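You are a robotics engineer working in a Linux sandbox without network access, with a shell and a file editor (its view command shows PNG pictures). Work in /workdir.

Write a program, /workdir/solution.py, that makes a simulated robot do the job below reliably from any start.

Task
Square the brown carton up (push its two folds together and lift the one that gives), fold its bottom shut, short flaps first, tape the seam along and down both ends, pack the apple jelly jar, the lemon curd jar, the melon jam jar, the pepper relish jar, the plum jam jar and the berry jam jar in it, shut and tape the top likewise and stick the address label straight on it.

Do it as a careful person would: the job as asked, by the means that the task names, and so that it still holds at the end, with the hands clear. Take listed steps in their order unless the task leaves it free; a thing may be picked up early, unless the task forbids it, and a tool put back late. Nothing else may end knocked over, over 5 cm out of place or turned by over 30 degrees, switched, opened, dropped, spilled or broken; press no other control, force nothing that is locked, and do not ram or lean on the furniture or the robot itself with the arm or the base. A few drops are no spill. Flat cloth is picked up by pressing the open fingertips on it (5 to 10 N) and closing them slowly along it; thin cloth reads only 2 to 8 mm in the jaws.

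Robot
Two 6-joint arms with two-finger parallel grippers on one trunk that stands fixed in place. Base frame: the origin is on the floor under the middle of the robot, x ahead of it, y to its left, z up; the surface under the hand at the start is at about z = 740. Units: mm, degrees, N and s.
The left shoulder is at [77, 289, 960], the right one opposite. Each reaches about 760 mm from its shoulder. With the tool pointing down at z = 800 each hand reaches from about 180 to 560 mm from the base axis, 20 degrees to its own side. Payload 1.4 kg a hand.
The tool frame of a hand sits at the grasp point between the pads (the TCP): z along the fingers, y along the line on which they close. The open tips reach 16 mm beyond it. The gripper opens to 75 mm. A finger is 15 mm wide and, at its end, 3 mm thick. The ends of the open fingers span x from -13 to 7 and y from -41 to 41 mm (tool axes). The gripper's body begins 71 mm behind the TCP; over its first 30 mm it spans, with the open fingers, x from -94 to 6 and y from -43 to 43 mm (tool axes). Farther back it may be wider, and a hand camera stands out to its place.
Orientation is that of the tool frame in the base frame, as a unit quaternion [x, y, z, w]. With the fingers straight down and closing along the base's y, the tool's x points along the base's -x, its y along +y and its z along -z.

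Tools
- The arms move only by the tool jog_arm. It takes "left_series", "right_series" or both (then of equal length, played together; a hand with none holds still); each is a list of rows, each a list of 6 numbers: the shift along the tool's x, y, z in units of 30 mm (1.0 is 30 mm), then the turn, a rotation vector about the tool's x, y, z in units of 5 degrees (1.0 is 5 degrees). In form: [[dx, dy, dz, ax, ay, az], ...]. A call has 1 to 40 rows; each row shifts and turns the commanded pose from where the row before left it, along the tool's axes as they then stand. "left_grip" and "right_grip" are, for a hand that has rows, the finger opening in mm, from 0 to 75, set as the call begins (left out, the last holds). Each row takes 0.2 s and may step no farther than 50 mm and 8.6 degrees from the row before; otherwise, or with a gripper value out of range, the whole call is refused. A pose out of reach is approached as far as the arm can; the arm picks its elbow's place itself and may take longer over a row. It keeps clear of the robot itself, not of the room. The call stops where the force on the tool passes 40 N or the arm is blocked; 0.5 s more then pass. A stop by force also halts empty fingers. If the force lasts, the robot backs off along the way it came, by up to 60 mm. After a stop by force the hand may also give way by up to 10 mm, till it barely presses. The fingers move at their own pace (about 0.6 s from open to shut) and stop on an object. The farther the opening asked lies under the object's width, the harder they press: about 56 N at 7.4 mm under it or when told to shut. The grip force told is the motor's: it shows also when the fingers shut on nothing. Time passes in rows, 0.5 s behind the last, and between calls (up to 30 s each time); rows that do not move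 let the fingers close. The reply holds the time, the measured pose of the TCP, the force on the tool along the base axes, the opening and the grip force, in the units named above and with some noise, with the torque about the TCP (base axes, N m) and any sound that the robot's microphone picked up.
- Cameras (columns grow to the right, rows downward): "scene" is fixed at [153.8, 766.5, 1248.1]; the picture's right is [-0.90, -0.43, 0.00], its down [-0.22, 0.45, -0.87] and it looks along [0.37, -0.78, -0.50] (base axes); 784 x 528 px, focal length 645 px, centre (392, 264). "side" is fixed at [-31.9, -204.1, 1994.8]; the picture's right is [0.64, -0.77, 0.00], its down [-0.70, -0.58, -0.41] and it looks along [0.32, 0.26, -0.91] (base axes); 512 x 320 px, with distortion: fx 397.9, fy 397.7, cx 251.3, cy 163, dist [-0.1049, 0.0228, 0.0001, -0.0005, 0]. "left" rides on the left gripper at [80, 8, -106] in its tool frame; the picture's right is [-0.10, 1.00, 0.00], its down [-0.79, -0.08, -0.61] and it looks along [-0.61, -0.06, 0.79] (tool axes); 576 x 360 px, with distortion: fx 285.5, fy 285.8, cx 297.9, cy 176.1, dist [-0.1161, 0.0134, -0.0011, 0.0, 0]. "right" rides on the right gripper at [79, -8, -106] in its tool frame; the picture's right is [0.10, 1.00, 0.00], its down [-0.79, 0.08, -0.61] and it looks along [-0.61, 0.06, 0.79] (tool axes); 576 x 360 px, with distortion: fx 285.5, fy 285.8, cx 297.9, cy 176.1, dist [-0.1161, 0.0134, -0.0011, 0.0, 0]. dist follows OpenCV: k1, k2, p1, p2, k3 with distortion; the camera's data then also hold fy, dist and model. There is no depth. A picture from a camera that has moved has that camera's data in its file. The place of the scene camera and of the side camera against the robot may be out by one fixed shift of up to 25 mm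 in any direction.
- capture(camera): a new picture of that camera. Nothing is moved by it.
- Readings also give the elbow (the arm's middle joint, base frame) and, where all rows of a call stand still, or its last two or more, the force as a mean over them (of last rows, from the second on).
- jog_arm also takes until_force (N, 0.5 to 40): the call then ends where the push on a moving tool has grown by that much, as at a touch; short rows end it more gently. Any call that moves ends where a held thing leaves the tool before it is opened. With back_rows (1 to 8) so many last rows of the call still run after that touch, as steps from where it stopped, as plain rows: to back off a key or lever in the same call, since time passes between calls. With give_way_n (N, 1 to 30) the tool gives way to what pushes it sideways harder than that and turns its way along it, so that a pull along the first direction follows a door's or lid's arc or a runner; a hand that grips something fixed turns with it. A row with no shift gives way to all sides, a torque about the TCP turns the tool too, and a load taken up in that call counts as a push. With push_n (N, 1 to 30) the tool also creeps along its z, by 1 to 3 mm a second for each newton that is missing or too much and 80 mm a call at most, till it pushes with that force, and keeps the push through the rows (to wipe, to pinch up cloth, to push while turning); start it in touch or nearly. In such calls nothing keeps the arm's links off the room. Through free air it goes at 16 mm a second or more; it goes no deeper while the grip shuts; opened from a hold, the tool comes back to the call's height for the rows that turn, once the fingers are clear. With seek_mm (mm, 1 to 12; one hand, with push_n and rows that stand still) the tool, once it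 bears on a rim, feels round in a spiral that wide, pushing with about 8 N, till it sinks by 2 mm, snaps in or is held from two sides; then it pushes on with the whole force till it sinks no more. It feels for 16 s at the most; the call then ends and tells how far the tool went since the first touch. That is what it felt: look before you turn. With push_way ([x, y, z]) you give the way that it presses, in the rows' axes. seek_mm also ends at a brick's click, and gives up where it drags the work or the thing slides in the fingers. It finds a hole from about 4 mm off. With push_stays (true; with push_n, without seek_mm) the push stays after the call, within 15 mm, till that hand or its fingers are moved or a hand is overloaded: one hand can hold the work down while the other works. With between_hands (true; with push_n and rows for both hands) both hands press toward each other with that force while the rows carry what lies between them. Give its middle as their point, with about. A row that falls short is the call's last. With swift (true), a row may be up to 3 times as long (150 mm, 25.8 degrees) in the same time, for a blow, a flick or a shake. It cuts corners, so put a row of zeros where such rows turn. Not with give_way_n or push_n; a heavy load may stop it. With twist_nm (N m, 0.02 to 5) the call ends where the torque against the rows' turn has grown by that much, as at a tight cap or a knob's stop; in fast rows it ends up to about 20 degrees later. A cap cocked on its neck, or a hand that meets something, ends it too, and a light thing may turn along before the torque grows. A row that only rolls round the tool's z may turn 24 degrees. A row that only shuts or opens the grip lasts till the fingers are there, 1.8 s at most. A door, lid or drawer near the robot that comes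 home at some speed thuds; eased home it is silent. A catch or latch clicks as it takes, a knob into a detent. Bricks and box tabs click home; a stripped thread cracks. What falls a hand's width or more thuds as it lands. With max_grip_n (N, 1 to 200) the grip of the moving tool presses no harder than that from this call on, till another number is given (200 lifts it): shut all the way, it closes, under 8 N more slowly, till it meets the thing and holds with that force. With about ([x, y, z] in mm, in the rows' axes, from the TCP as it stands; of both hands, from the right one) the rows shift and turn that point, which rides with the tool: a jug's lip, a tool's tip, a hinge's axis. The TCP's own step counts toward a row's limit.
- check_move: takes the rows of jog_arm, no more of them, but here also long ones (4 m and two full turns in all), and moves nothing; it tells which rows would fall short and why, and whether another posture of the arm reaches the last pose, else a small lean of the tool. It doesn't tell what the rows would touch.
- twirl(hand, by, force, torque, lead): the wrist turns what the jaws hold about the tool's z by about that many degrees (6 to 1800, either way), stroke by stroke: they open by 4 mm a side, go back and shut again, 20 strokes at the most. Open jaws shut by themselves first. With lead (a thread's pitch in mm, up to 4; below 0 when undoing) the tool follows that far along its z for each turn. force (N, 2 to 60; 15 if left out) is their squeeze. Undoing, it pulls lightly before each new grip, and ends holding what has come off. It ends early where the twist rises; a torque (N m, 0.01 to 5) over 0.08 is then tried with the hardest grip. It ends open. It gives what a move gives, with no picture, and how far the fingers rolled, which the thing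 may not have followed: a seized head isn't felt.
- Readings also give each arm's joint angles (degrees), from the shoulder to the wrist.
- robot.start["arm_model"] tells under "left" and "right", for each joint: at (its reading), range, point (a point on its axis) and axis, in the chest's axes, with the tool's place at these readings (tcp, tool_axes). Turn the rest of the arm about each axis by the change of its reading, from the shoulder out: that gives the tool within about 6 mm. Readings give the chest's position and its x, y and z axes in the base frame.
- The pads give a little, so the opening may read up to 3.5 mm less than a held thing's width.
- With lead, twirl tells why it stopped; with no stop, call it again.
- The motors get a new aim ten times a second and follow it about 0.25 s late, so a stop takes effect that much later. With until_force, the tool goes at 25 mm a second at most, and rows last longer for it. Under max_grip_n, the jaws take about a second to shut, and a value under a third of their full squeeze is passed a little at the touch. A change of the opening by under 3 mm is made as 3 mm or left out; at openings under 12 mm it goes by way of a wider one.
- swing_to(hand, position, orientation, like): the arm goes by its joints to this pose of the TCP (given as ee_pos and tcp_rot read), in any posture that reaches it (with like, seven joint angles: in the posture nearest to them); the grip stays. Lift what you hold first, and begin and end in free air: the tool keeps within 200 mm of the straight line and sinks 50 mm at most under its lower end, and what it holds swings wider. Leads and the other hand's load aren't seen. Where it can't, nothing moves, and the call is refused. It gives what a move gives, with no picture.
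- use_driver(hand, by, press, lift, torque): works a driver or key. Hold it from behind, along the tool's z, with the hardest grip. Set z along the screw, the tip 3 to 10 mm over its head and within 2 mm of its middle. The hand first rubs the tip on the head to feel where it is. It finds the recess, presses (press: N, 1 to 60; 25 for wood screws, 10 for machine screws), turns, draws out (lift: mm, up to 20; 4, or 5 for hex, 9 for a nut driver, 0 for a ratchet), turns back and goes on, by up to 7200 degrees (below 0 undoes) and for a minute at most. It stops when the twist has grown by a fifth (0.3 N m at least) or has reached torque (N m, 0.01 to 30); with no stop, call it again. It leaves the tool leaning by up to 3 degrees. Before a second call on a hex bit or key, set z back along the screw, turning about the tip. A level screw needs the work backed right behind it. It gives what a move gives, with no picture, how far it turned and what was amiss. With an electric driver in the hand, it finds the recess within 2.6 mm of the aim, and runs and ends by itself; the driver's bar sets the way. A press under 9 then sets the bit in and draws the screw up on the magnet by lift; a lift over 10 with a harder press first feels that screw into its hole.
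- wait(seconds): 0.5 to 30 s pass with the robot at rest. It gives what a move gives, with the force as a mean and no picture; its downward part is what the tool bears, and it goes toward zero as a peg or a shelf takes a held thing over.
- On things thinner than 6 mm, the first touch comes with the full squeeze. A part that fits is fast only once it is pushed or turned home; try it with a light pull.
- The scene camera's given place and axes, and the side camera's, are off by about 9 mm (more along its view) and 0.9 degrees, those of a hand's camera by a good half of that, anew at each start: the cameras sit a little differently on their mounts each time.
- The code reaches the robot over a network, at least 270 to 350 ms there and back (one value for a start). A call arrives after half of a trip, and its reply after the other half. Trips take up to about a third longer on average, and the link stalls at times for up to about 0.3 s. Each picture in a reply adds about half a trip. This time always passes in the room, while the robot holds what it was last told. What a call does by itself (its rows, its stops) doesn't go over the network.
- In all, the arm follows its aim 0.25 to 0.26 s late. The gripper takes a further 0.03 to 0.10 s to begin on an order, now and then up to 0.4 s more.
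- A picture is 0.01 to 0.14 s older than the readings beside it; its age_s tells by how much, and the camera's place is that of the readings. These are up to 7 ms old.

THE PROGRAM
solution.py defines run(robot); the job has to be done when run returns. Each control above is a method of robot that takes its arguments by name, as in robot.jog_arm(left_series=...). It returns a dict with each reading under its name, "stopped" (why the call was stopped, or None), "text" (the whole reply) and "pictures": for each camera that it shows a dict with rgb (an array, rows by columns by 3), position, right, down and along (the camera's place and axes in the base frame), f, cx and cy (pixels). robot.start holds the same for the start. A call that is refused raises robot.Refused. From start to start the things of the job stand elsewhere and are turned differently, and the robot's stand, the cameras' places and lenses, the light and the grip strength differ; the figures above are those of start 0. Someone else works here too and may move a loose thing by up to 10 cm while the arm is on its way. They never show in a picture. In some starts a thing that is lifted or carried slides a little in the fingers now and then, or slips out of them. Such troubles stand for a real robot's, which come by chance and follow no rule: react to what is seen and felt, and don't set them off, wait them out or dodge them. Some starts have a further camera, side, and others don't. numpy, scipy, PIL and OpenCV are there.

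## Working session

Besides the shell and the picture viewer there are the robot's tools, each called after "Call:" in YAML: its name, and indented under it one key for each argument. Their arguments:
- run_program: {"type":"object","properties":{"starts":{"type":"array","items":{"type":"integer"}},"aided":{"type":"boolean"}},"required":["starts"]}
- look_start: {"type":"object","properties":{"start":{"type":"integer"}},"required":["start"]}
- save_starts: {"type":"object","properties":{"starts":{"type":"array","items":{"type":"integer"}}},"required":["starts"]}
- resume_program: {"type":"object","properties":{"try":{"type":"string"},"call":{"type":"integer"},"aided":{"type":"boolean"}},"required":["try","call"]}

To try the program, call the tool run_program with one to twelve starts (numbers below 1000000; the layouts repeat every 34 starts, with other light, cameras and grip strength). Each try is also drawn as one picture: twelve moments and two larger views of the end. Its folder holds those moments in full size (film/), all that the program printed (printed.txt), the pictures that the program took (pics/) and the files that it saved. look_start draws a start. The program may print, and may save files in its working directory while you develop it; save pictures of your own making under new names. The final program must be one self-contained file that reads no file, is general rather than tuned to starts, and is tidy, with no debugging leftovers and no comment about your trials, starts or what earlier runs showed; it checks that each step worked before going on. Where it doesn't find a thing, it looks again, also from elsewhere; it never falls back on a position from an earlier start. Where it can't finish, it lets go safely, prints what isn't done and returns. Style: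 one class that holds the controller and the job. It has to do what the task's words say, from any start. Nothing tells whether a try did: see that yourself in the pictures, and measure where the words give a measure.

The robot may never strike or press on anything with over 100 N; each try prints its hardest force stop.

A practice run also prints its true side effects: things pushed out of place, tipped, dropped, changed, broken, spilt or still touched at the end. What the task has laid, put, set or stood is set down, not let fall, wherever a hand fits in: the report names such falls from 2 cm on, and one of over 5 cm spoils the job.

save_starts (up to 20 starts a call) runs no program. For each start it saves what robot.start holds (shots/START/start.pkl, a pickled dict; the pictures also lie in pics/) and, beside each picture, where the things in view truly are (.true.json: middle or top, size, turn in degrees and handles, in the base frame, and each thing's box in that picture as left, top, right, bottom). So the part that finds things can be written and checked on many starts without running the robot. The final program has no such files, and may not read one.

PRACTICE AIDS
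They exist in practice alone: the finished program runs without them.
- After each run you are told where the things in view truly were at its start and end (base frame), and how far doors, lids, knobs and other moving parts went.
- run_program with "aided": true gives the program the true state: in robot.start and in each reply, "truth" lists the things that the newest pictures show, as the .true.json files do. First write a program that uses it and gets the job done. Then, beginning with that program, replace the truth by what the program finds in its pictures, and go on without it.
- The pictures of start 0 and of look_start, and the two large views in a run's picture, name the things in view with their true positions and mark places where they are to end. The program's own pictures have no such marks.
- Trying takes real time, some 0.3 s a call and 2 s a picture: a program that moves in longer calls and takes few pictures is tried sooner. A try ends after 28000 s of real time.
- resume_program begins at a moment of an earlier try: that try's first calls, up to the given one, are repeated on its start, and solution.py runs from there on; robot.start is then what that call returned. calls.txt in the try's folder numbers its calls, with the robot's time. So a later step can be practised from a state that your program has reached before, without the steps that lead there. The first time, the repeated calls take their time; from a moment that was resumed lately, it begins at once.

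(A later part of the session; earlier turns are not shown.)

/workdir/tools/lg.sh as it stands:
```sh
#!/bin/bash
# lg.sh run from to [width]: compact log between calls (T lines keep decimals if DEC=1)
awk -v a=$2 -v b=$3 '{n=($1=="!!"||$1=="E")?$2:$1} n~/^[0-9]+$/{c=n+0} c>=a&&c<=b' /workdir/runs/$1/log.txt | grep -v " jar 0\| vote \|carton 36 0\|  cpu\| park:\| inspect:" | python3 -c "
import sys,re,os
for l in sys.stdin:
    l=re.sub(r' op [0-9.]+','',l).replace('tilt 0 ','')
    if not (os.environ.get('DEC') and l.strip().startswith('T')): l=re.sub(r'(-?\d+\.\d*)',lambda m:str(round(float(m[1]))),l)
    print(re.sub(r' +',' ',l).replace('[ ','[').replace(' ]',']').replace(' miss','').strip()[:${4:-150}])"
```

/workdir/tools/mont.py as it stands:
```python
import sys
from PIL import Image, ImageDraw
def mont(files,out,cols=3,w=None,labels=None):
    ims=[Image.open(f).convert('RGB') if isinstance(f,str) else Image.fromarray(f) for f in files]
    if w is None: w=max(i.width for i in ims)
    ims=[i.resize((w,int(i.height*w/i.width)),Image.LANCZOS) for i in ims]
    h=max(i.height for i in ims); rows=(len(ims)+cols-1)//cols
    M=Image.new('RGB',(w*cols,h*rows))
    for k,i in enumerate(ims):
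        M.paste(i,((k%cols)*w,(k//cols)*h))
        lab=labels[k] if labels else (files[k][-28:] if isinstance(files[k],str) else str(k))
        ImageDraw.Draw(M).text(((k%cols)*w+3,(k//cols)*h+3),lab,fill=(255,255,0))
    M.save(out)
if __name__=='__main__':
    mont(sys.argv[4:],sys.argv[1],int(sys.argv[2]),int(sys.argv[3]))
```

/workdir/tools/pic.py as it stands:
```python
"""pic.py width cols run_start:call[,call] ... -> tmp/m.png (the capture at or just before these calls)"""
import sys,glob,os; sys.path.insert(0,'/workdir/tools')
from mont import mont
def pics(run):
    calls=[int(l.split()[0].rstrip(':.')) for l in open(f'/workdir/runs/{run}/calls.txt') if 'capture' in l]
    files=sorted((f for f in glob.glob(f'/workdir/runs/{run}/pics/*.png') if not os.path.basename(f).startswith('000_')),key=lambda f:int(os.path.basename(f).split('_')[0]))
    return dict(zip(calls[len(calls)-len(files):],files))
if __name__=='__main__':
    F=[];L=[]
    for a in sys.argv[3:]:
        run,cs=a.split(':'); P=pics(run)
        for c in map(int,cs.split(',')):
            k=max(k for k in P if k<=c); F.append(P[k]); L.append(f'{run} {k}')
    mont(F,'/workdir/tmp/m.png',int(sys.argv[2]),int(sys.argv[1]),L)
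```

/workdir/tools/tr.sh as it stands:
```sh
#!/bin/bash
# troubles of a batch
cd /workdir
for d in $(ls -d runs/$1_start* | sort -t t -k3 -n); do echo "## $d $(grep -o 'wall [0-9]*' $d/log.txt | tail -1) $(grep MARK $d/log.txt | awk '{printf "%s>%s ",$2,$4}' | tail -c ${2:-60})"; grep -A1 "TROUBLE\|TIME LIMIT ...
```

Call:
run_program:
  starts: [4,5,12,17,21,26]
  aided: true

```text
start 4: the program ran to its end; ended at 2386 s after 950 calls; force stops 1, the hardest at 40 N; side effects: none; picture: runs/122_start4/film.png
truly, at the start (base frame, mm): brown carton middle [490.0, 201.0, 742.0], turned 23.0 degrees; apple jelly jar middle [350.0, -17.0, 761.0], turned -98.0 degrees; brown carton inside top [508.0, 160.0, 818.0], turned 23.0 degrees; lemon curd jar middle [350.0, -185.0, 761.0], turned 5.0 degrees; melon jam jar middle [446.0, -189.0, 761.0], turned -134.0 degrees; pepper relish jar middle [484.0, -24.0, 761.0], turned 65.0 degrees; plum jam jar middle [645.0, 47.0, 761.0], turned -66.0 degrees; berry jam jar middle [406.0, -108.0, 761.0], turned -96.0 degrees; address label middle [606.0, -119.0, 815.0], turned -89.0 degrees; brown carton left wall middle [463.0, 189.0, 748.0], turned to 2.0 degrees (shut 90.0, open 0.0); brown carton left bottom flap middle [495.0, 111.0, 748.0], turned to 0.0 degrees (shut 90.0, open 0.0); brown carton left top flap middle [430.0, 267.0, 748.0], turned to 0.0 degrees (shut 90.0, open 0.0); brown carton front bottom flap middle [525.0, 119.0, 742.0], turned to 0.0 degrees (shut 90.0, open 0.0); brown carton front top flap middle [456.0, 283.0, 742.0], turned to 0.0 degrees (shut 90.0, open 0.0); label feeder middle [632.0, -119.0, 777.0], turned -89.0 degrees
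truly, at the end (base frame, mm): brown carton middle [513.0, 46.0, 792.0], turned -88.0 degrees; apple jelly jar middle [487.0, -25.0, 769.0], turned -9.0 degrees; brown carton inside top [436.0, 44.0, 748.0], turned -88.0 degrees; melon jam jar middle [411.0, -36.0, 769.0], turned -5.0 degrees; pepper relish jar middle [404.0, 42.0, 765.0], turned -179.0 degrees; plum jam jar middle [477.0, 48.0, 765.0], turned 54.0 degrees; berry jam jar middle [467.0, 120.0, 769.0], turned 34.0 degrees; address label middle [626.0, -113.0, 815.0], turned -89.0 degrees; brown carton right wall middle [440.0, -66.0, 792.0], turned to 87.4 degrees (shut 90.0, open 0.0); brown carton right top flap middle [437.0, -28.0, 839.0], turned to 90.0 degrees (shut 90.0, open 0.0); brown carton back top flap middle [398.0, 36.0, 843.0], turned to 90.3 degrees (shut 90.0, open 0.0); brown carton left top flap middle [436.0, 109.0, 839.0], turned to 90.0 degrees (shut 90.0, open 0.0); brown carton back wall middle [360.0, 35.0, 792.0], turned to 92.6 degrees (shut 90.0, open 0.0); brown carton front top flap middle [475.0, 45.0, 843.0], turned to 90.0 degrees (shut 90.0, open 0.0); label feeder middle [632.0, -119.0, 777.0], turned -89.0 degrees; brown carton left wall middle [433.0, 147.0, 792.0], turned to 87.4 degrees (shut 90.0, open 0.0)
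truly, parts that move: brown carton left wall turns from 90 (shut) to 0 (open) degrees: 2 at the start, 2 to 101.8 on the way, 87.4 at the end; brown carton left bottom flap turns from 90 (shut) to 0 (open) degrees: 0 at the start, 0 to 135.8 on the way, 89.7 at the end; brown carton left top flap turns from 90 (shut) to 0 (open) degrees: 0 at the start, -1.8 to 130.4 on the way, 90 at the end; brown carton front bottom flap turns from 90 (shut) to 0 (open) degrees: 0 at the start, -1.4 to 90.3 on the way, 90 at the end; brown carton front top flap turns from 90 (shut) to 0 (open) degrees: 0 at the start, -1.6 to 90.3 on the way, 90 at the end; brown carton back top flap turns from 90 (shut) to 0 (open) degrees: 0 at the start, -0.5 to 90.4 on the way, 90.3 at the end; brown carton back wall turns from 90 (shut) to 0 (open) degrees: 178 at the start, 78.2 to 178 on the way, 92.6 at the end; brown carton right top flap turns from 90 (shut) to 0 (open) degrees: -0 at the start, -0.9 to 129 on the way, 90 at the end
Stopped: the right hand missed the address label. Not done: stick the label on; draw the hands back.

start 5: the program ran to its end; ended at 2596 s after 1044 calls; force stops 0; side effects: none; picture: runs/122_start5/film.png
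truly, at the start (base frame, mm): brown carton middle [534.0, 266.0, 742.0], turned -99.0 degrees; apple jelly jar middle [388.0, -75.0, 761.0], turned -36.0 degrees; brown carton inside top [490.0, 273.0, 818.0], turned -99.0 degrees; lemon curd jar middle [426.0, -164.0, 761.0], turned 91.0 degrees; melon jam jar middle [480.0, -14.0, 761.0], turned -79.0 degrees; pepper relish jar middle [534.0, -122.0, 761.0], turned 102.0 degrees; plum jam jar middle [736.0, 111.0, 761.0], turned 127.0 degrees; berry jam jar middle [576.0, -31.0, 761.0], turned 14.0 degrees; address label middle [662.0, -61.0, 815.0], turned -93.0 degrees; brown carton back bottom flap middle [422.0, 132.0, 751.0], turned to 0.0 degrees (shut 90.0, open 0.0); brown carton front bottom flap middle [447.0, 280.0, 742.0], turned to 0.0 degrees (shut 90.0, open 0.0); brown carton right bottom flap middle [421.0, 102.0, 744.0], turned to -0.0 degrees (shut 90.0, open 0.0); brown carton left bottom flap middle [456.0, 309.0, 748.0], turned to 0.0 degrees (shut 90.0, open 0.0); brown carton back wall middle [510.0, 118.0, 751.0], turned to 178.0 degrees (shut 90.0, open 0.0); brown carton right wall middle [505.0, 88.0, 744.0], turned to 2.0 degrees (shut 90.0, open 0.0); brown carton left wall middle [539.0, 296.0, 748.0], turned to 2.0 degrees (shut 90.0, open 0.0)
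truly, at the end (base frame, mm): brown carton middle [491.0, 84.0, 792.0], turned -91.0 degrees; apple jelly jar middle [441.0, 147.0, 769.0], turned -95.0 degrees; brown carton inside top [414.0, 85.0, 748.0], turned -91.0 degrees; lemon curd jar middle [371.0, 146.0, 769.0], turned -118.0 degrees; melon jam jar middle [461.0, 4.0, 769.0], turned 159.0 degrees; pepper relish jar middle [384.0, 4.0, 769.0], turned -3.0 degrees; plum jam jar middle [462.0, 82.0, 765.0], turned -135.0 degrees; berry jam jar middle [383.0, 85.0, 765.0], turned 165.0 degrees; address label middle [444.0, 79.0, 846.0], turned 0.0 degrees; brown carton left top flap middle [416.0, 150.0, 839.0], turned to 89.7 degrees (shut 90.0, open 0.0); brown carton left wall middle [415.0, 188.0, 792.0], turned to 87.4 degrees (shut 90.0, open 0.0); brown carton back top flap middle [375.0, 78.0, 843.0], turned to 90.0 degrees (shut 90.0, open 0.0); brown carton left bottom flap middle [416.0, 150.0, 745.0], turned to 89.7 degrees (shut 90.0, open 0.0); brown carton front top flap middle [453.0, 84.0, 843.0], turned to 89.3 degrees (shut 90.0, open 0.0); brown carton back wall middle [337.0, 79.0, 792.0], turned to 92.6 degrees (shut 90.0, open 0.0); brown carton back bottom flap middle [375.0, 78.0, 742.0], turned to 90.0 degrees (shut 90.0, open 0.0)
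truly, parts that move: brown carton back bottom flap turns from 90 (shut) to 0 (open) degrees: 0 at the start, -9.7 to 90.3 on the way, 90 at the end; brown carton front bottom flap turns from 90 (shut) to 0 (open) degrees: 0 at the start, -1.8 to 90.3 on the way, 90 at the end; brown carton right bottom flap turns from 90 (shut) to 0 (open) degrees: -0 at the start, -0 to 126 on the way, 89.7 at the end; brown carton left bottom flap turns from 90 (shut) to 0 (open) degrees: 0 at the start, 0 to 134.8 on the way, 89.7 at the end; brown carton back wall turns from 90 (shut) to 0 (open) degrees: 178 at the start, 77.1 to 178 on the way, 92.6 at the end; brown carton right wall turns from 90 (shut) to 0 (open) degrees: 2 at the start, 2 to 89.9 on the way, 87.4 at the end; brown carton left wall turns from 90 (shut) to 0 (open) degrees: 2 at the start, 2 to 102.9 on the way, 87.4 at the end; brown carton left top flap turns from 90 (shut) to 0 (open) degrees: 0 at the start, -0.4 to 129 on the way, 89.7 at the end

start 12: the program ran to its end; ended at 1660 s after 667 calls; force stops 0; side effects: none; picture: runs/122_start12/film.png
truly, at the start (base frame, mm): apple jelly jar middle [292.0, -156.0, 761.0], turned 164.0 degrees; brown carton inside top [499.0, 113.0, 818.0], turned 166.0 degrees; lemon curd jar middle [295.0, -234.0, 761.0], turned -170.0 degrees; melon jam jar middle [410.0, -122.0, 761.0], turned 83.0 degrees; pepper relish jar middle [495.0, -101.0, 761.0], turned 97.0 degrees; plum jam jar middle [658.0, -37.0, 761.0], turned -10.0 degrees; berry jam jar middle [420.0, -225.0, 761.0], turned -60.0 degrees; address label middle [588.0, -220.0, 815.0], turned -90.0 degrees; brown carton back top flap middle [322.0, 18.0, 751.0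], turned to 0.0 degrees (shut 90.0, open 0.0); brown carton right top flap middle [294.0, 29.0, 744.0], turned to -0.0 degrees (shut 90.0, open 0.0); brown carton back wall middle [343.0, 105.0, 751.0], turned to 178.0 degrees (shut 90.0, open 0.0); brown carton right wall middle [313.0, 112.0, 744.0], turned to 2.0 degrees (shut 90.0, open 0.0); brown carton right bottom flap middle [334.0, 194.0, 744.0], turned to -0.0 degrees (shut 90.0, open 0.0); brown carton back bottom flap middle [364.0, 191.0, 751.0], turned to 0.0 degrees (shut 90.0, open 0.0); brown carton front top flap middle [468.0, -17.0, 742.0], turned to 0.0 degrees (shut 90.0, open 0.0); brown carton left top flap middle [498.0, -20.0, 748.0], turned to 0.0 degrees (shut 90.0, open 0.0)
truly, at the end (base frame, mm): brown carton middle [479.0, -28.0, 793.0], turned -92.0 degrees; apple jelly jar middle [441.0, 44.0, 769.0], turned -55.0 degrees; brown carton inside top [402.0, -25.0, 748.0], turned -92.0 degrees; lemon curd jar middle [356.0, 46.0, 769.0], turned -68.0 degrees; melon jam jar middle [371.0, -412.0, 761.0], turned 63.0 degrees; pepper relish jar middle [290.0, -492.0, 761.0], turned 66.0 degrees; plum jam jar middle [290.0, -420.0, 761.0], turned -113.0 degrees; berry jam jar middle [285.0, -578.0, 761.0], turned -139.0 degrees; address label middle [588.0, -220.0, 815.0], turned -90.0 degrees; brown carton right top flap middle [398.0, -135.0, 878.0], turned to -0.3 degrees (shut 90.0, open 0.0); brown carton right wall middle [398.0, -135.0, 793.0], turned to 87.4 degrees (shut 90.0, open 0.0); brown carton back top flap middle [325.0, -29.0, 881.0], turned to -0.3 degrees (shut 90.0, open 0.0); brown carton left top flap middle [406.0, 79.0, 878.0], turned to -1.4 degrees (shut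 90.0, open 0.0); red tape gun middle [511.0, 343.0, 769.0], turned -51.0 degrees; brown carton right bottom flap middle [398.0, -97.0, 746.0], turned to 89.7 degrees (shut 90.0, open 0.0); brown carton front top flap middle [479.0, -28.0, 882.0], turned to -0.9 degrees (shut 90.0, open 0.0)
truly, parts that move: brown carton back top flap turns from 90 (shut) to 0 (open) degrees: 0 at the start, -0.6 to 1.3 on the way, -0.3 at the end; brown carton right top flap turns from 90 (shut) to 0 (open) degrees: -0 at the start, -0.3 to 1.2 on the way, -0.3 at the end; brown carton back wall turns from 90 (shut) to 0 (open) degrees: 178 at the start, 79.2 to 178 on the way, 92.6 at the end; brown carton right wall turns from 90 (shut) to 0 (open) degrees: 2 at the start, 2 to 100.8 on the way, 87.4 at the end; brown carton right bottom flap turns from 90 (shut) to 0 (open) degrees: -0 at the start, -0.5 to 126.1 on the way, 89.7 at the end; brown carton back bottom flap turns from 90 (shut) to 0 (open) degrees: 0 at the start, -15.6 to 90.3 on the way, 89.8 at the end; brown carton front top flap turns from 90 (shut) to 0 (open) degrees: 0 at the start, -0.9 to 1.4 on the way, -0.9 at the end; brown carton left top flap turns from 90 (shut) to 0 (open) degrees: 0 at the start, -2.2 to 0 on the way, -1.4 at the end
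Stopped: cannot find the apple jelly. Not done: pack the jars; fold the top's right flap; fold the top's left flap; fold the top's long flaps; tack the top; tape the top; put the tape gun back; make room for the label; stick the label on; draw the hands back.

start 17: the program ran to its end; ended at 700 s after 295 calls; force stops 1, the hardest at 40 N; side effects: none; picture: runs/122_start17/film.png
truly, at the start (base frame, mm): brown carton middle [490.0, 277.0, 742.0], turned -80.0 degrees; apple jelly jar middle [448.0, -33.0, 761.0], turned 71.0 degrees; brown carton inside top [446.0, 269.0, 818.0], turned -80.0 degrees; lemon curd jar middle [361.0, -80.0, 761.0], turned 43.0 degrees; melon jam jar middle [564.0, -48.0, 761.0], turned -75.0 degrees; pepper relish jar middle [446.0, -114.0, 761.0], turned -76.0 degrees; plum jam jar middle [683.0, -2.0, 761.0], turned -38.0 degrees; berry jam jar middle [531.0, -133.0, 761.0], turned -108.0 degrees; address label middle [666.0, -114.0, 815.0], turned -93.0 degrees; brown carton back bottom flap middle [430.0, 113.0, 751.0], turned to 0.0 degrees (shut 90.0, open 0.0); brown carton right bottom flap middle [439.0, 84.0, 744.0], turned to -0.0 degrees (shut 90.0, open 0.0); brown carton front bottom flap middle [402.0, 261.0, 742.0], turned to 0.0 degrees (shut 90.0, open 0.0); brown carton left bottom flap middle [401.0, 291.0, 748.0], turned to 0.0 degrees (shut 90.0, open 0.0); brown carton back wall middle [517.0, 129.0, 751.0], turned to 178.0 degrees (shut 90.0, open 0.0); brown carton right wall middle [522.0, 100.0, 744.0], turned to 2.0 degrees (shut 90.0, open 0.0); brown carton left wall middle [484.0, 306.0, 748.0], turned to 2.0 degrees (shut 90.0, open 0.0)
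truly, at the end (base frame, mm): brown carton middle [433.0, 142.0, 742.0], turned -89.0 degrees; apple jelly jar middle [339.0, -575.0, 761.0], turned -139.0 degrees; brown carton inside top [388.0, 141.0, 818.0], turned -89.0 degrees; lemon curd jar middle [400.0, -657.0, 761.0], turned 53.0 degrees; melon jam jar middle [344.0, -493.0, 761.0], turned -95.0 degrees; pepper relish jar middle [424.0, -492.0, 761.0], turned -56.0 degrees; plum jam jar middle [336.0, -485.0, 804.0], turned -58.0 degrees; berry jam jar middle [421.0, -403.0, 761.0], turned -97.0 degrees; address label middle [666.0, -114.0, 815.0], turned -93.0 degrees; brown carton left bottom flap middle [347.0, 171.0, 748.0], turned to 0.0 degrees (shut 90.0, open 0.0); brown carton left wall middle [432.0, 172.0, 748.0], turned to 2.0 degrees (shut 90.0, open 0.0); red tape gun middle [520.0, 492.0, 769.0], turned 6.0 degrees; brown carton right bottom flap middle [351.0, -39.0, 744.0], turned to 0.1 degrees (shut 90.0, open 0.0); brown carton front bottom flap middle [344.0, 141.0, 742.0], turned to 0.1 degrees (shut 90.0, open 0.0); brown carton left top flap middle [517.0, 174.0, 748.0], turned to 0.0 degrees (shut 90.0, open 0.0); brown carton right wall middle [436.0, -38.0, 744.0], turned to 2.0 degrees (shut 90.0, open 0.0)
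truly, parts that move: brown carton back bottom flap turns from 90 (shut) to 0 (open) degrees: 0 at the start, 0 to 0 on the way, 0 at the end; brown carton right bottom flap turns from 90 (shut) to 0 (open) degrees: -0 at the start, -0 to 0.1 on the way, 0.1 at the end; brown carton front bottom flap turns from 90 (shut) to 0 (open) degrees: 0 at the start, 0 to 0.1 on the way, 0.1 at the end; brown carton left bottom flap turns from 90 (shut) to 0 (open) degrees: 0 at the start, 0 to 0 on the way, 0 at the end; brown carton back wall turns from 90 (shut) to 0 (open) degrees: 178 at the start, 178 to 178 on the way, 178 at the end; brown carton right wall turns from 90 (shut) to 0 (open) degrees: 2 at the start, 2 to 2 on the way, 2 at the end; brown carton left wall turns from 90 (shut) to 0 (open) degrees: 2 at the start, 2 to 2 on the way, 2 at the end; brown carton left top flap turns from 90 (shut) to 0 (open) degrees: 0 at the start, 0 to 0 on the way, 0 at the end
Stopped: the melon jam does not stay in its place. Not done: move the jars aside; square the carton up; stand the carton up; lay the tape gun ready; fold the bottom's right flap; fold the bottom's left flap; fold the bottom's long flaps; tack the bottom; tape the bottom; tip the carton over; set the carton upright; pack the jars; fold the top's right flap; fold the top's left flap; fold the top's long flaps; tack the top; tape the top; put the tape gun back; make room for the label; stick the label on; draw the hands back.

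start 21: the program ran to its end; ended at 2670 s after 1023 calls; force stops 1, the hardest at 40 N; side effects: none; picture: runs/122_start21/film.png
truly, at the start (base frame, mm): brown carton middle [321.0, 271.0, 742.0], turned -67.0 degrees; apple jelly jar middle [234.0, -20.0, 761.0], turned 175.0 degrees; brown carton inside top [280.0, 254.0, 818.0], turned -67.0 degrees; lemon curd jar middle [243.0, -105.0, 761.0], turned -3.0 degrees; melon jam jar middle [602.0, 98.0, 761.0], turned 95.0 degrees; pepper relish jar middle [349.0, -92.0, 761.0], turned 101.0 degrees; plum jam jar middle [385.0, -13.0, 761.0], turned 91.0 degrees; berry jam jar middle [454.0, -82.0, 761.0], turned -96.0 degrees; address label middle [542.0, -65.0, 815.0], turned -86.0 degrees; brown carton back bottom flap middle [298.0, 99.0, 751.0], turned to 0.0 degrees (shut 90.0, open 0.0); brown carton front bottom flap middle [239.0, 236.0, 742.0], turned to 0.0 degrees (shut 90.0, open 0.0); brown carton back wall middle [380.0, 134.0, 751.0], turned to 178.0 degrees (shut 90.0, open 0.0); brown carton left bottom flap middle [231.0, 265.0, 748.0], turned to 0.0 degrees (shut 90.0, open 0.0); brown carton right bottom flap middle [314.0, 72.0, 744.0], turned to -0.0 degrees (shut 90.0, open 0.0); brown carton left wall middle [309.0, 299.0, 748.0], turned to 2.0 degrees (shut 90.0, open 0.0); brown carton back top flap middle [462.0, 169.0, 751.0], turned to 0.0 degrees (shut 90.0, open 0.0)
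truly, at the end (base frame, mm): brown carton middle [457.0, 70.0, 792.0], turned -92.0 degrees; apple jelly jar middle [413.0, 138.0, 769.0], turned 7.0 degrees; lemon curd jar middle [341.0, 137.0, 769.0], turned -60.0 degrees; melon jam jar middle [429.0, 74.0, 765.0], turned -166.0 degrees; pepper relish jar middle [348.0, -1.0, 769.0], turned -175.0 degrees; plum jam jar middle [424.0, -1.0, 769.0], turned 39.0 degrees; berry jam jar middle [351.0, 74.0, 765.0], turned 53.0 degrees; address label middle [542.0, -65.0, 815.0], turned -87.0 degrees; brown carton right wall middle [376.0, -38.0, 792.0], turned to 87.4 degrees (shut 90.0, open 0.0); brown carton right top flap middle [376.0, 1.0, 839.0], turned to 89.7 degrees (shut 90.0, open 0.0); brown carton left top flap middle [384.0, 138.0, 839.0], turned to 89.7 degrees (shut 90.0, open 0.0); brown carton left wall middle [384.0, 176.0, 792.0], turned to 87.4 degrees (shut 90.0, open 0.0); label feeder middle [568.0, -63.0, 777.0], turned -87.0 degrees; brown carton back top flap middle [341.0, 67.0, 843.0], turned to 89.7 degrees (shut 90.0, open 0.0); red tape gun middle [455.0, 466.0, 769.0], turned -32.0 degrees; brown carton front top flap middle [419.0, 71.0, 843.0], turned to 89.4 degrees (shut 90.0, open 0.0)
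truly, parts that move: brown carton back bottom flap turns from 90 (shut) to 0 (open) degrees: 0 at the start, -14.3 to 90.3 on the way, 90 at the end; brown carton front bottom flap turns from 90 (shut) to 0 (open) degrees: 0 at the start, -1.2 to 90.3 on the way, 90 at the end; brown carton back wall turns from 90 (shut) to 0 (open) degrees: 178 at the start, 78.1 to 178 on the way, 92.6 at the end; brown carton left bottom flap turns from 90 (shut) to 0 (open) degrees: 0 at the start, 0 to 135 on the way, 89.7 at the end; brown carton right bottom flap turns from 90 (shut) to 0 (open) degrees: -0 at the start, -0 to 125 on the way, 89.7 at the end; brown carton left wall turns from 90 (shut) to 0 (open) degrees: 2 at the start, 2 to 101.9 on the way, 87.4 at the end; brown carton back top flap turns from 90 (shut) to 0 (open) degrees: 0 at the start, -1.3 to 90.4 on the way, 89.7 at the end; brown carton left top flap turns from 90 (shut) to 0 (open) degrees: 0 at the start, -2.4 to 129 on the way, 89.7 at the end
Stopped: a place was out of reach. Not done: tape the top; put the tape gun back; make room for the label; stick the label on; draw the hands back.

start 26: the program ran to its end; ended at 787 s after 310 calls; force stops 0; side effects: parcel gun is still touched; picture: runs/122_start26/film.png
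truly, at the start (base frame, mm): brown carton middle [541.0, 145.0, 742.0], turned -109.0 degrees; apple jelly jar middle [388.0, -181.0, 761.0], turned -126.0 degrees; brown carton inside top [498.0, 160.0, 818.0], turned -109.0 degrees; lemon curd jar middle [348.0, -268.0, 761.0], turned -106.0 degrees; melon jam jar middle [676.0, -15.0, 761.0], turned 129.0 degrees; pepper relish jar middle [431.0, -279.0, 761.0], turned 137.0 degrees; plum jam jar middle [501.0, -145.0, 761.0], turned -78.0 degrees; berry jam jar middle [540.0, -240.0, 761.0], turned -103.0 degrees; address label middle [661.0, -192.0, 815.0], turned -107.0 degrees; brown carton back bottom flap middle [407.0, 33.0, 751.0], turned to 0.0 degrees (shut 90.0, open 0.0); brown carton right bottom flap middle [401.0, 3.0, 744.0], turned to -0.0 degrees (shut 90.0, open 0.0); brown carton front bottom flap middle [457.0, 174.0, 742.0], turned to 0.0 degrees (shut 90.0, open 0.0); brown carton left bottom flap middle [470.0, 201.0, 748.0], turned to 0.0 degrees (shut 90.0, open 0.0); brown carton back wall middle [491.0, 3.0, 751.0], turned to 178.0 degrees (shut 90.0, open 0.0); brown carton right wall middle [481.0, -25.0, 744.0], turned to 2.0 degrees (shut 90.0, open 0.0); brown carton left wall middle [550.0, 173.0, 748.0], turned to 2.0 degrees (shut 90.0, open 0.0)
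truly, at the end (base frame, mm): brown carton middle [316.0, -61.0, 866.0], turned -88.0 degrees; apple jelly jar middle [416.0, -490.0, 761.0], turned -126.0 degrees; brown carton inside top [393.0, -58.0, 911.0], turned -88.0 degrees; lemon curd jar middle [416.0, -581.0, 761.0], turned -136.0 degrees; melon jam jar middle [333.0, -412.0, 761.0], turned 58.0 degrees; pepper relish jar middle [329.0, -575.0, 761.0], turned 87.0 degrees; plum jam jar middle [414.0, -411.0, 761.0], turned 112.0 degrees; berry jam jar middle [334.0, -496.0, 761.0], turned -153.0 degrees; address label middle [661.0, -192.0, 815.0], turned -107.0 degrees; red tape gun middle [584.0, 364.0, 789.0], turned 1.0 degrees; brown carton right bottom flap middle [383.0, -210.0, 951.0], turned to 0.0 degrees (shut 90.0, open 0.0); brown carton right wall middle [383.0, -210.0, 866.0], turned to 53.3 degrees (shut 90.0, open 0.0); brown carton back bottom flap middle [443.0, -146.0, 955.0], turned to 1.3 degrees (shut 90.0, open 0.0); brown carton right top flap middle [383.0, -210.0, 782.0], turned to 0.0 degrees (shut 90.0, open 0.0); brown carton back wall middle [444.0, -146.0, 866.0], turned to 126.7 degrees (shut 90.0, open 0.0); brown carton front bottom flap middle [316.0, -61.0, 955.0], turned to 0.1 degrees (shut 90.0, open 0.0)
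truly, parts that move: brown carton back bottom flap turns from 90 (shut) to 0 (open) degrees: 0 at the start, -9 to 2.3 on the way, 1.3 at the end; brown carton right bottom flap turns from 90 (shut) to 0 (open) degrees: -0 at the start, -0 to 0.1 on the way, 0 at the end; brown carton front bottom flap turns from 90 (shut) to 0 (open) degrees: 0 at the start, 0 to 0.1 on the way, 0.1 at the end; brown carton left bottom flap turns from 90 (shut) to 0 (open) degrees: 0 at the start, 0 to 0 on the way, 0 at the end; brown carton back wall turns from 90 (shut) to 0 (open) degrees: 178 at the start, 76.4 to 178 on the way, 126.7 at the end; brown carton right wall turns from 90 (shut) to 0 (open) degrees: 2 at the start, 2 to 53.4 on the way, 53.3 at the end; brown carton left wall turns from 90 (shut) to 0 (open) degrees: 2 at the start, 2 to 103.6 on the way, 53.3 at the end; brown carton back top flap turns from 90 (shut) to 0 (open) degrees: 0 at the start, 0 to 0 on the way, 0 at the end
Stopped: the left hand is held up. Not done: lay the tape gun ready; fold the bottom's right flap; fold the bottom's left flap; fold the bottom's long flaps; tack the bottom; tape the bottom; tip the carton over; set the carton upright; pack the jars; fold the top's right flap; fold the top's left flap; fold the top's long flaps; tack the top; tape the top; put the tape gun back; make room for the label; stick the label on; draw the hands back.
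```

```bash
cd /workdir; tools/tr.sh 122 | cut -c1-200; grep -h " tape \[" runs/122_start*/log.txt | sed "s/'rip'/r/g; s/'snap'/S/g; s/, //g" | tr '\n' ';'
```

```text
## runs/122_start4 wall 3020 526 13>706 14>732 15>752 16>791 17>812 18>851 19>876 20>887 
 894 stick the label on stopped in row 1 (right hand): the force on the tool passed its limit at 40 N (the readings are from after the stop); the commanded pose is now the measured one	 at [
 913 stick the label on the right hand missed the address label	 at [stick_label:2150, take:1525, require:984]
 929 stick the label on the right hand missed the address label	 at [stick_label:2150, take:1525, require:984]
 942 stick the label on the right hand missed the address label	 at [stick_label:2150, take:1525, require:984]
## runs/122_start5 wall 3443  15>749 16>789 17>814 18>940 19>965 20>1003 21>1040 22>1044 
 143 move the jars aside stopped in row 14 (right hand): the held thing left the tool; the commanded pose is now the measured one	 at [clear_table:1642, travel:1215, play:1085]
 827 tape the top a place was out of reach	 at [tape:2068, roll_on_end:2032, press:2028, move:1097, play:1085]
 872 tape the top a place was out of reach	 at [tape:2068, roll_on_end:2032, press:2028, move:1097, play:1085]
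 983 make room for the label a place was out of reach	 at [make_room_for_label:2141, shift:1728, slide:1581, move:1097, play:1085]
## runs/122_start12 wall 1726 30 4>268 5>288 6>314 7>337 8>377 9>398 10>468 11>483 12>501 
 245 stand the carton up a place was out of reach	 at [stand_up:1854, release:1531, grip:1124, play:1085]
 559 pack the jars a place was out of reach	 at [pack:1660, set_down:1538, release:1531, grip:1124, play:1085]
 605 pack the jars cannot find the apple jelly	 at [pack:1655, pick_jar:1594, approach:1487, seek:1479]
 632 pack the jars cannot find the apple jelly	 at [pack:1655, pick_jar:1594, approach:1487, seek:1479]
 659 pack the jars cannot find the apple jelly	 at [pack:1655, pick_jar:1594, approach:1487, seek:1479]
## runs/122_start17 wall 271 1>77 
 162 move the jars aside stopped in row 1 (right hand): the force on the tool passed its limit at 40 N (the readings are from after the stop); the commanded pose is now the measured one	 at 
 184 move the jars aside the right hand cannot reach its place	 at [clear_table:1641, pick_jar:1594, approach:1485, travel:1204, require:984]
 243 move the jars aside the left hand missed the melon jam	 at [clear_table:1641, pick_jar:1599, take:1525, require:984]
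 287 move the jars aside the melon jam does not stay in its place	 at [clear_table:1641, pick_jar:1594, approach:1492]
## runs/122_start21 wall 3059 395 10>461 11>573 12>589 13>782 14>806 15>827 16>868 17>885 
 227 square the carton up stopped in row 4 (right hand): the force on the tool passed its limit at 40 N (the readings are from after the stop); the commanded pose is now the measured one	 at
 517 tip the carton over the carton does not go to its place	 at [tip_over:2122, quarter_turn:2107, shift:1730]
 602 pack the jars cannot make out how the carton stands	 at [pack:1654, shift:1714, track:1517]
 894 tape the top a place was out of reach	 at [tape:2064, go:1119, move:1097, play:1085]
 930 tape the top a place was out of reach	 at [tape:2064, go:1119, move:1097, play:1085]
 969 tape the top a place was out of reach	 at [tape:2064, go:1119, move:1097, play:1085]
 1007 tape the top a place was out of reach	 at [tape:2064, go:1119, move:1097, play:1085]
## runs/122_start26 wall 776 1>78 2>206 3>254 4>276 
 176 move the jars aside the right hands fingers did not get about the melon jam	 at [clear_table:1641, pick_jar:1599, take:1523, require:984]
 290 lay the tape gun ready the left hand is held up	 at [ready_gun:2003, move_gun:1984, put_gun:1972, travel:1218, settle:1105, require:984]
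 295 lay the tape gun ready the left hand is held up	 at [withdraw:2206, travel:1218, settle:1105, require:984]
 300 lay the tape gun ready the left hand is held up	 at [withdraw:2206, travel:1218, settle:1105, require:984]
 305 lay the tape gun ready the left hand is held up	 at [withdraw:2206, travel:1218, settle:1105, require:984]
   466 tape [rr] [rrrrrrr] [rrr];   459 tape [rrr] [rrrrr] [rrr];   491 tape [rrr] [rrrrr] [rr];   849 tape [rrr] [rrrrrr] [rrr];   487 tape [rr] [rrrrrr] [rr];   938 tape [rrr] [rrrrrr] [rrrSr];
```

```bash
cd /workdir; grep -h "out of reach" runs/122_start*/log.txt | grep '!!' | cut -c1-330; tools/lg.sh 122_start12 240 250; tools/lg.sh 122_start12 554 561; tools/lg.sh 122_start5 822 828;  tools/lg.sh 122_start21 885 895
```

```text
   !! 245  ["right hand out of reach, approached as far as the arm can: row 1 (row 1: the arm can't take that pose from this posture; short by 0.0 mm and 4.0 degrees)"]
   !! 559  ["right hand out of reach, approached as far as the arm can: row 1 (row 1: the arm can't take that pose from this posture; short by 0.0 mm and 4.0 degrees)"]
   !! 894  ["right hand out of reach, approached as far as the arm can: row 3 (row 3: the arm would meet the robot's body; short by 17.0 mm and 3.0 degrees)"]
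   !! 930  ["right hand out of reach, approached as far as the arm can: row 3 (row 3: the arm would meet the robot's body; short by 17.0 mm and 3.0 degrees)"]
   !! 969  ["right hand out of reach, approached as far as the arm can: row 3 (row 3: the arm would meet the robot's body; short by 17.0 mm and 3.0 degrees)"]
   !! 1007  ["right hand out of reach, approached as far as the arm can: row 3 (row 3: the arm would meet the robot's body; short by 17.0 mm and 3.0 degrees)"]
   !! 827  ["right hand out of reach, approached as far as the arm can: row 1 (row 1: the arm would meet the robot's body; short by 4.0 mm and 1.0 degrees)"]
   !! 872  ["right hand out of reach, approached as far as the arm can: row 4 (row 4: the arm would meet the robot's body; short by 4.0 mm and 1.0 degrees)", 'heard: rip']
   !! 983  ['left hand out of reach, approached as far as the arm can: row 3 (row 3: the arm would meet the other arm; short by 14.0 mm and 3.0 degrees)']
240 stand_up:1849 r [321 13 855] [0 3 3]
241 stand_up:1850 r [320 11 872] [0 1 -2]
242 take:1524 r [323 11 880] [3 1 6]
242 take right carton 3 [3 1 6]
243 stand_up:1852 r [417 -114 992] [11 2 9]
244 stand_up:1853 r [422 -114 982] [16 2 16]
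!! 245 ["right hand out of reach, approached as far as the arm can: row 1 (row 1: the arm can't take that pose from this posture; short by 0 mm and 4 
245 TROUBLE stand the carton up a place was out of reach
at ['stand_up:1854', 'release:1531', 'grip:1124', 'play:1085']
T trouble [399 -82 868] yaw -6 tilt 3 corner 32 bb=-3 fb=0 lb=0 rb=0
249 release:1531 l [361 353 1062] [-2 0 1]
250 release:1531 r [428 -111 976] [3 0 -1]
554 pack:1659 r [441 55 817] [5 1 7]
555 pack:1659 r [440 57 814] [4 3 4]
556 pack:1659 r [435 53 807] [-1 -1 -3]
557 set_down:1535 r [438 55 795] [1 1 3]
558 set_down:1537 r [441 57 790] [5 3 8]
!! 559 ["right hand out of reach, approached as far as the arm can: row 1 (row 1: the arm can't take that pose from this posture; short by 0 mm and 4 
559 TROUBLE pack the jars a place was out of reach
at ['pack:1660', 'set_down:1538', 'release:1531', 'grip:1124', 'play:1085']
T trouble [402 -12 793] yaw -6 tilt 1 corner 87 bb=90 fb=90 ft=0 lb=90 lt=-2 rb=90
J lem[-70 -36 -24]
822 tape:2061 r [351 29 851] [0 -4 4]
823 tape:2061 r [350 29 851] [-1 -4 0]
823 feel {'right': -4}
824 tape:2064 r [350 31 852] [-2 -2 1]
825 tape:2065 l [411 -64 794] [1 0 -1]
826 press:2028 l [414 -57 796] [3 -9 0] r [350 31 852] [-2 -2 1]
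!! 827 ["right hand out of reach, approached as far as the arm can: row 1 (row 1: the arm would meet the robot's body; short by 4 mm and 1 degrees)"]
827 TROUBLE tape the top a place was out of reach
at ['tape:2068', 'roll_on_end:2032', 'press:2028', 'move:1097', 'play:1085']
T trouble [407 71 792] yaw 1 corner 87 bb=90 bt=90 ft=90 rt=90
J lem[-66 -43 -24] app[-66 27 -23] pep[78 -29 -23] mel[76 48 -23] ber[-4 -31 -27] plu[-1 48 -27]
E 889 track [378 71 794] yaw -2 corner 93 [90 90 90 93]
T track [379 70 792] yaw -2 corner 87 bt=90 ft=90 lt=90 rt=90
J lem[-66 -42 -23] app[-70 30 -23] pep[72 -29 -23] plu[69 46 -23] ber[-3 -29 -27] mel[-7 49 -27]
890 tape:2060 r [322 35 874] [2 0 1]
891 tape:2060 r [321 35 872] [1 0 0]
892 tape:2061 r [321 32 850] [1 -3 2]
893 tape:2061 r [321 32 850] [1 -2 0]
893 feel {'right': -2}
!! 894 ["right hand out of reach, approached as far as the arm can: row 3 (row 3: the arm would meet the robot's body; short by 17 mm and 3 degrees)"]
894 TROUBLE tape the top a place was out of reach
at ['tape:2064', 'go:1119', 'move:1097', 'play:1085']
T trouble [379 69 792] yaw -2 corner 87 bb=90 bt=90 ft=90 lt=90 rt=90
J lem[-66 -42 -23] app[-70 30 -23] pep[72 -28 -23] plu[68 47 -23] ber[-3 -29 -27] mel[-8 50 -27]
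```

```bash
cd /workdir; tools/lg.sh 122_start4 887 915;  tools/lg.sh 122_start26 276 296; tools/lg.sh 122_start17 150 165
```

```text
888 approach:1485 r [500 -122 869] [-1 1 -1]
889 approach:1485 r [500 -122 869] [-1 0 -1]
890 label 1 1
890 locate label 24 True [600 -119 0] moved [-2 2 0] err [-6 1 0]
891 stick_label:2148 r [517 -120 826] [2 0 2]
892 stick_label:2148 r [515 -121 824] [0 -1 0]
893 stick_label:2149 r [566 -118 826] [1 2 2]
!! 894 stopped in row 1 (right hand): the force on the tool passed its limit at 40 N (the readings are from after the stop); th []
894 take right address label 0 [0 0 0]
894 TROUBLE stick the label on stopped in row 1 (right hand): the force on the tool passed its limit at 40 N (the readings are from after the stop); t
at ['stick_label:2150', 'take:1524', 'grip:1124', 'play:1085']
T trouble [437 40 792] yaw 1 corner 87 bb=90 bt=90 fb=90 ft=90 rt=90
J ber[-79 33 -24] mel[76 -28 -23] app[67 49 -23] pep[-3 -33 -27] plu[-7 41 -27]
898 release:1531 l [385 359 1176] [0 0 0]
899 release:1531 r [570 -116 834] [0 -1 -1]
900 withdraw:2215 r [531 -115 891] [0 0 -3]
== 20 stick the label on
903 approach:1485 r [497 -121 867] [-1 0 -3]
904 approach:1485 r [498 -120 869] [-1 1 -1]
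905 approach:1485 r [497 -118 869] [-1 2 -1]
906 label 1 1
906 locate label 24 True [620 -113 0] moved [20 6 0] err [-6 1 0]
907 approach:1485 r [518 -113 870] [0 1 0]
908 label 1 1
908 locate label 24 True [621 -114 0] moved [1 0 0] err [-5 0 0]
909 stick_label:2148 r [536 -113 826] [0 1 2]
910 stick_label:2148 r [536 -113 825] [1 2 1]
911 stick_label:2148 r [536 -113 824] [1 1 0]
912 stick_label:2149 r [586 -114 827] [0 0 3]
913 take:1524 r [579 -115 812] [-7 -1 -12]
913 take right address label 8 [-7 -1 -12]
913 TROUBLE stick the label on the right handed the address label
at ['stick_label:2150', 'take:1525', 'require:984']
T trouble [437 40 792] yaw 1 corner 87 bb=90 bt=90 fb=90 ft=90 rt=90
J ber[-79 33 -24] mel[76 -28 -23] app[67 49 -23] pep[-3 -33 -27] plu[-7 41 -27]
279 gun 1 1
279 locate gun 36 True [538 384 6] moved [-2 2 -2] err [2 2 0]
282 approach:1485 l [481 358 820] [0 -2 -6]
283 approach:1485 l [481 359 826] [0 -1 -1]
284 approach:1485 l [479 360 825] [-2 -1 -1]
285 gun 1 1
285 locate gun 24 True [539 383 6] moved [1 -1 -1] err [3 2 -1]
286 take_gun:1965 l [484 360 754] [2 0 2]
287 take_gun:1965 l [483 360 752] [1 0 0]
288 take:1524 l [482 360 752] [1 0 0]
288 take left gun 22 [-1 0 -1]
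289 take_gun:1968 l [481 360 767] [-1 0 -5]
290 put_gun:1972 l [519 438 806] [40 3 34]
290 TROUBLE lay the tape gun ready the left hand is held up
at ['ready_gun:2003', 'move_gun:1984', 'put_gun:1972', 'travel:1218', 'settle:1105', 'require:984']
T trouble [373 -103 866] yaw 3 corner 53 bb=1 fb=0 rb=0 rt=0
294 withdraw:2204 l [520 438 808] [2 0 3]
295 withdraw:2206 l [522 351 797] [40 -9 25]
295 TROUBLE lay the tape gun ready the left hand is held up
at ['withdraw:2206', 'travel:1218', 'settle:1105', 'require:984']
T trouble [373 -103 866] yaw 3 corner 53 bb=1 fb=0 rb=0 rt=0
150 approach:1485 r [544 -54 847] [-1 0 -4]
151 locate melon jam 24 True [557 -54 0] moved [-5 -3 0] err [-6 -2 0]
152 pick_jar:1596 r [549 -56 804] [0 -1 -2]
153 pick_jar:1596 r [548 -58 804] [-2 -2 -3]
154 pick_jar:1596 r [552 -56 808] [3 0 1]
155 pick_jar:1597 r [559 -54 779] [2 1 4]
156 pick_jar:1597 r [557 -54 774] [0 0 0]
157 take:1524 r [557 -54 774] [0 0 0]
157 take right melon jam 50 [-1 0 -2]
158 pick_jar:1600 r [559 -52 797] [2 3 -3]
159 clear_table:1642 r [332 -497 801] [1 -3 1]
160 set_down:1535 r [332 -497 785] [2 -3 2]
161 set_down:1537 r [333 -498 784] [2 -4 11]
!! 162 stopped in row 1 (right hand): the force on the tool passed its limit at 40 N (the readings are from after the stop); th []
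162 TROUBLE move the jars aside stopped in row 1 (right hand): the force on the tool passed its limit at 40 N (the readings are from after the stop); 
at ['clear_table:1643', 'set_down:1538', 'release:1531', 'grip:1124', 'play:1085']
T trouble [503 199 747] yaw 10 corner 2 bb=0 fb=0 ft=0 lb=0 lt=0
```

```bash
cd /workdir; python tools/pic.py 520 3 122_start26:285,291 122_start17:151,163 122_start4:895,914; tools/lg.sh 122_start17 77 150 | grep "locate\|set_down:1537\|TROUBLE"; tools/lg.sh 122_start17 163 200 | grep "locate\|TROUBLE\|take "; DEC=1 tools/lg.sh 122_start5 1003 1044 | grep -v "^J\|approach" | head -40
```

```text
82 locate lemon curd 24 True [358 -81 0] moved [-2 1 0] err [-1 2 0]
89 set_down:1537 r [414 -582 783] [0 -4 10]
92 locate lemon curd 24 True [421 -583 0] moved [6 -5 0] err [4 -4 0]
97 locate pepper relish 24 True [441 -117 0] moved [-4 1 0] err [-3 1 0]
108 set_down:1537 r [417 -498 783] [2 -4 10]
111 locate pepper relish 24 True [422 -503 0] moved [7 -9 0] err [2 -7 0]
115 locate apple jelly 24 True [446 -41 0] moved [-1 -2 0] err [-1 -5 0]
126 set_down:1537 r [331 -582 786] [0 -4 13]
129 locate apple jelly 24 True [326 -591 0] moved [-4 -13 0] err [-8 -13 0]
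133 locate berry jam 24 True [527 -142 0] moved [-2 -6 0] err [-2 -4 0]
143 set_down:1537 r [415 -410 780] [0 0 7]
146 locate berry jam 24 True [417 -407 0] moved [2 3 0] err [0 0 0]
175 locate melon jam 24 False [557 -54 0] moved [0 0 0] err [217 441 0]
178 locate melon jam 36 False [557 -54 0] moved [0 0 0] err [217 441 0]
178 locate melon jam 144 False [557 -54 0] moved [0 0 0] err [217 441 0]
178 locate melon jam 144 False [557 -54 0] moved [0 0 0] err [217 441 0]
181 locate melon jam 36 False [557 -54 0] moved [0 0 0] err [217 441 0]
181 locate melon jam 144 False [557 -54 0] moved [0 0 0] err [217 441 0]
181 locate melon jam 192 False [557 -54 0] moved [0 0 0] err [217 441 0]
184 locate melon jam 36 False [557 -54 0] moved [0 0 0] err [217 441 0]
184 locate melon jam 144 False [557 -54 0] moved [0 0 0] err [217 441 0]
184 locate melon jam 240 True [726 181 0] moved [170 235 0] err [386 676 0]
184 TROUBLE move the jars aside the right hand cannot reach its place
197 locate plum jam 24 True [673 -4 0] moved [-7 3 0] err [-9 3 0]
1008 label 1 1
1008 locate label 24 True [658 -62 -4] moved [-1 4 0] err [-1 0 -1]
1009 stick_label:2148 r [573 -54 828] [0 2 4]
1010 stick_label:2148 r [574 -54 826] [1 2 2]
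1011 stick_label:2148 r [574 -54 826] [1 1 2]
1012 stick_label:2149 r [625 -58 829] [2 1 5]
1013 take:1524 r [623 -58 826] [0 1 2]
1013 take right address label 0 [0 1 2]
1014 stick_label:2151 r [555 -53 931] [-1 1 -4]
1015 stick_label:2153 r [441 59 944] [2 -1 -4]
1016 stick_label:2153 r [441 59 944] [2 -1 -3]
1017 stick_label:2153 r [438 58 943] [-1 -2 -4]
1018 stick_label:2154 r [439 59 919] [0 -1 2]
1019 stick_label:2154 r [439 60 919] [0 0 2]
1020 stick_label:2154 r [439 60 915] [0 0 -2]
1021 stick_label:2155 r [440 43 859] [1 0 4]
1022 stick_label:2157 l [445 118 880] [2 -2 3]
1023 stick_label:2157 l [438 120 874] [-4 0 -4]
1024 stick_label:2157 l [443 118 877] [1 -2 0]
1025 stick_label:2158 l [437 122 853] [-5 2 6]
1026 stick_label:2159 l [438 89 853] [-4 1 6]
1027 release:1531 r [438 42 858] [0 -1 3]
1028 stick_label:2161 r [436 -52 881] [-1 -2 -6]
1029 stick_label:2162 l [437 45 852] [-4 3 5]
1030 stick_label:2163 l [439 142 911] [-4 2 -6]
E 1035 track [414 81 794] yaw -1 corner 93 [89 90 95 94]
T track [411.8 81.8 791.8] yaw -0.9 corner 87.4 bb=90.0 bt=90.0 ft=89.3 lt=89.7 rt=89.7
1038 stuck label 1 1
1038 locate stuck label 36 True [442 80 89] moved [-2 -1 0] err None
1038 label [442 80 89] [414 81 794] -1
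T end [412.4 81.8 791.8] yaw -1.0 corner 87.4 bt=90.0 fb=90.0 ft=89.3 lt=89.7 rt=89.7
MARK 21 call 1040 t 2587
== 21 draw the hands back
T end [411.7 82.6 791.9] yaw -1.1 corner 87.4 bb=90.0 bt=90.0 ft=89.3 lb=89.7 lt=89.7
MARK 22 call 1044 t 2596
```

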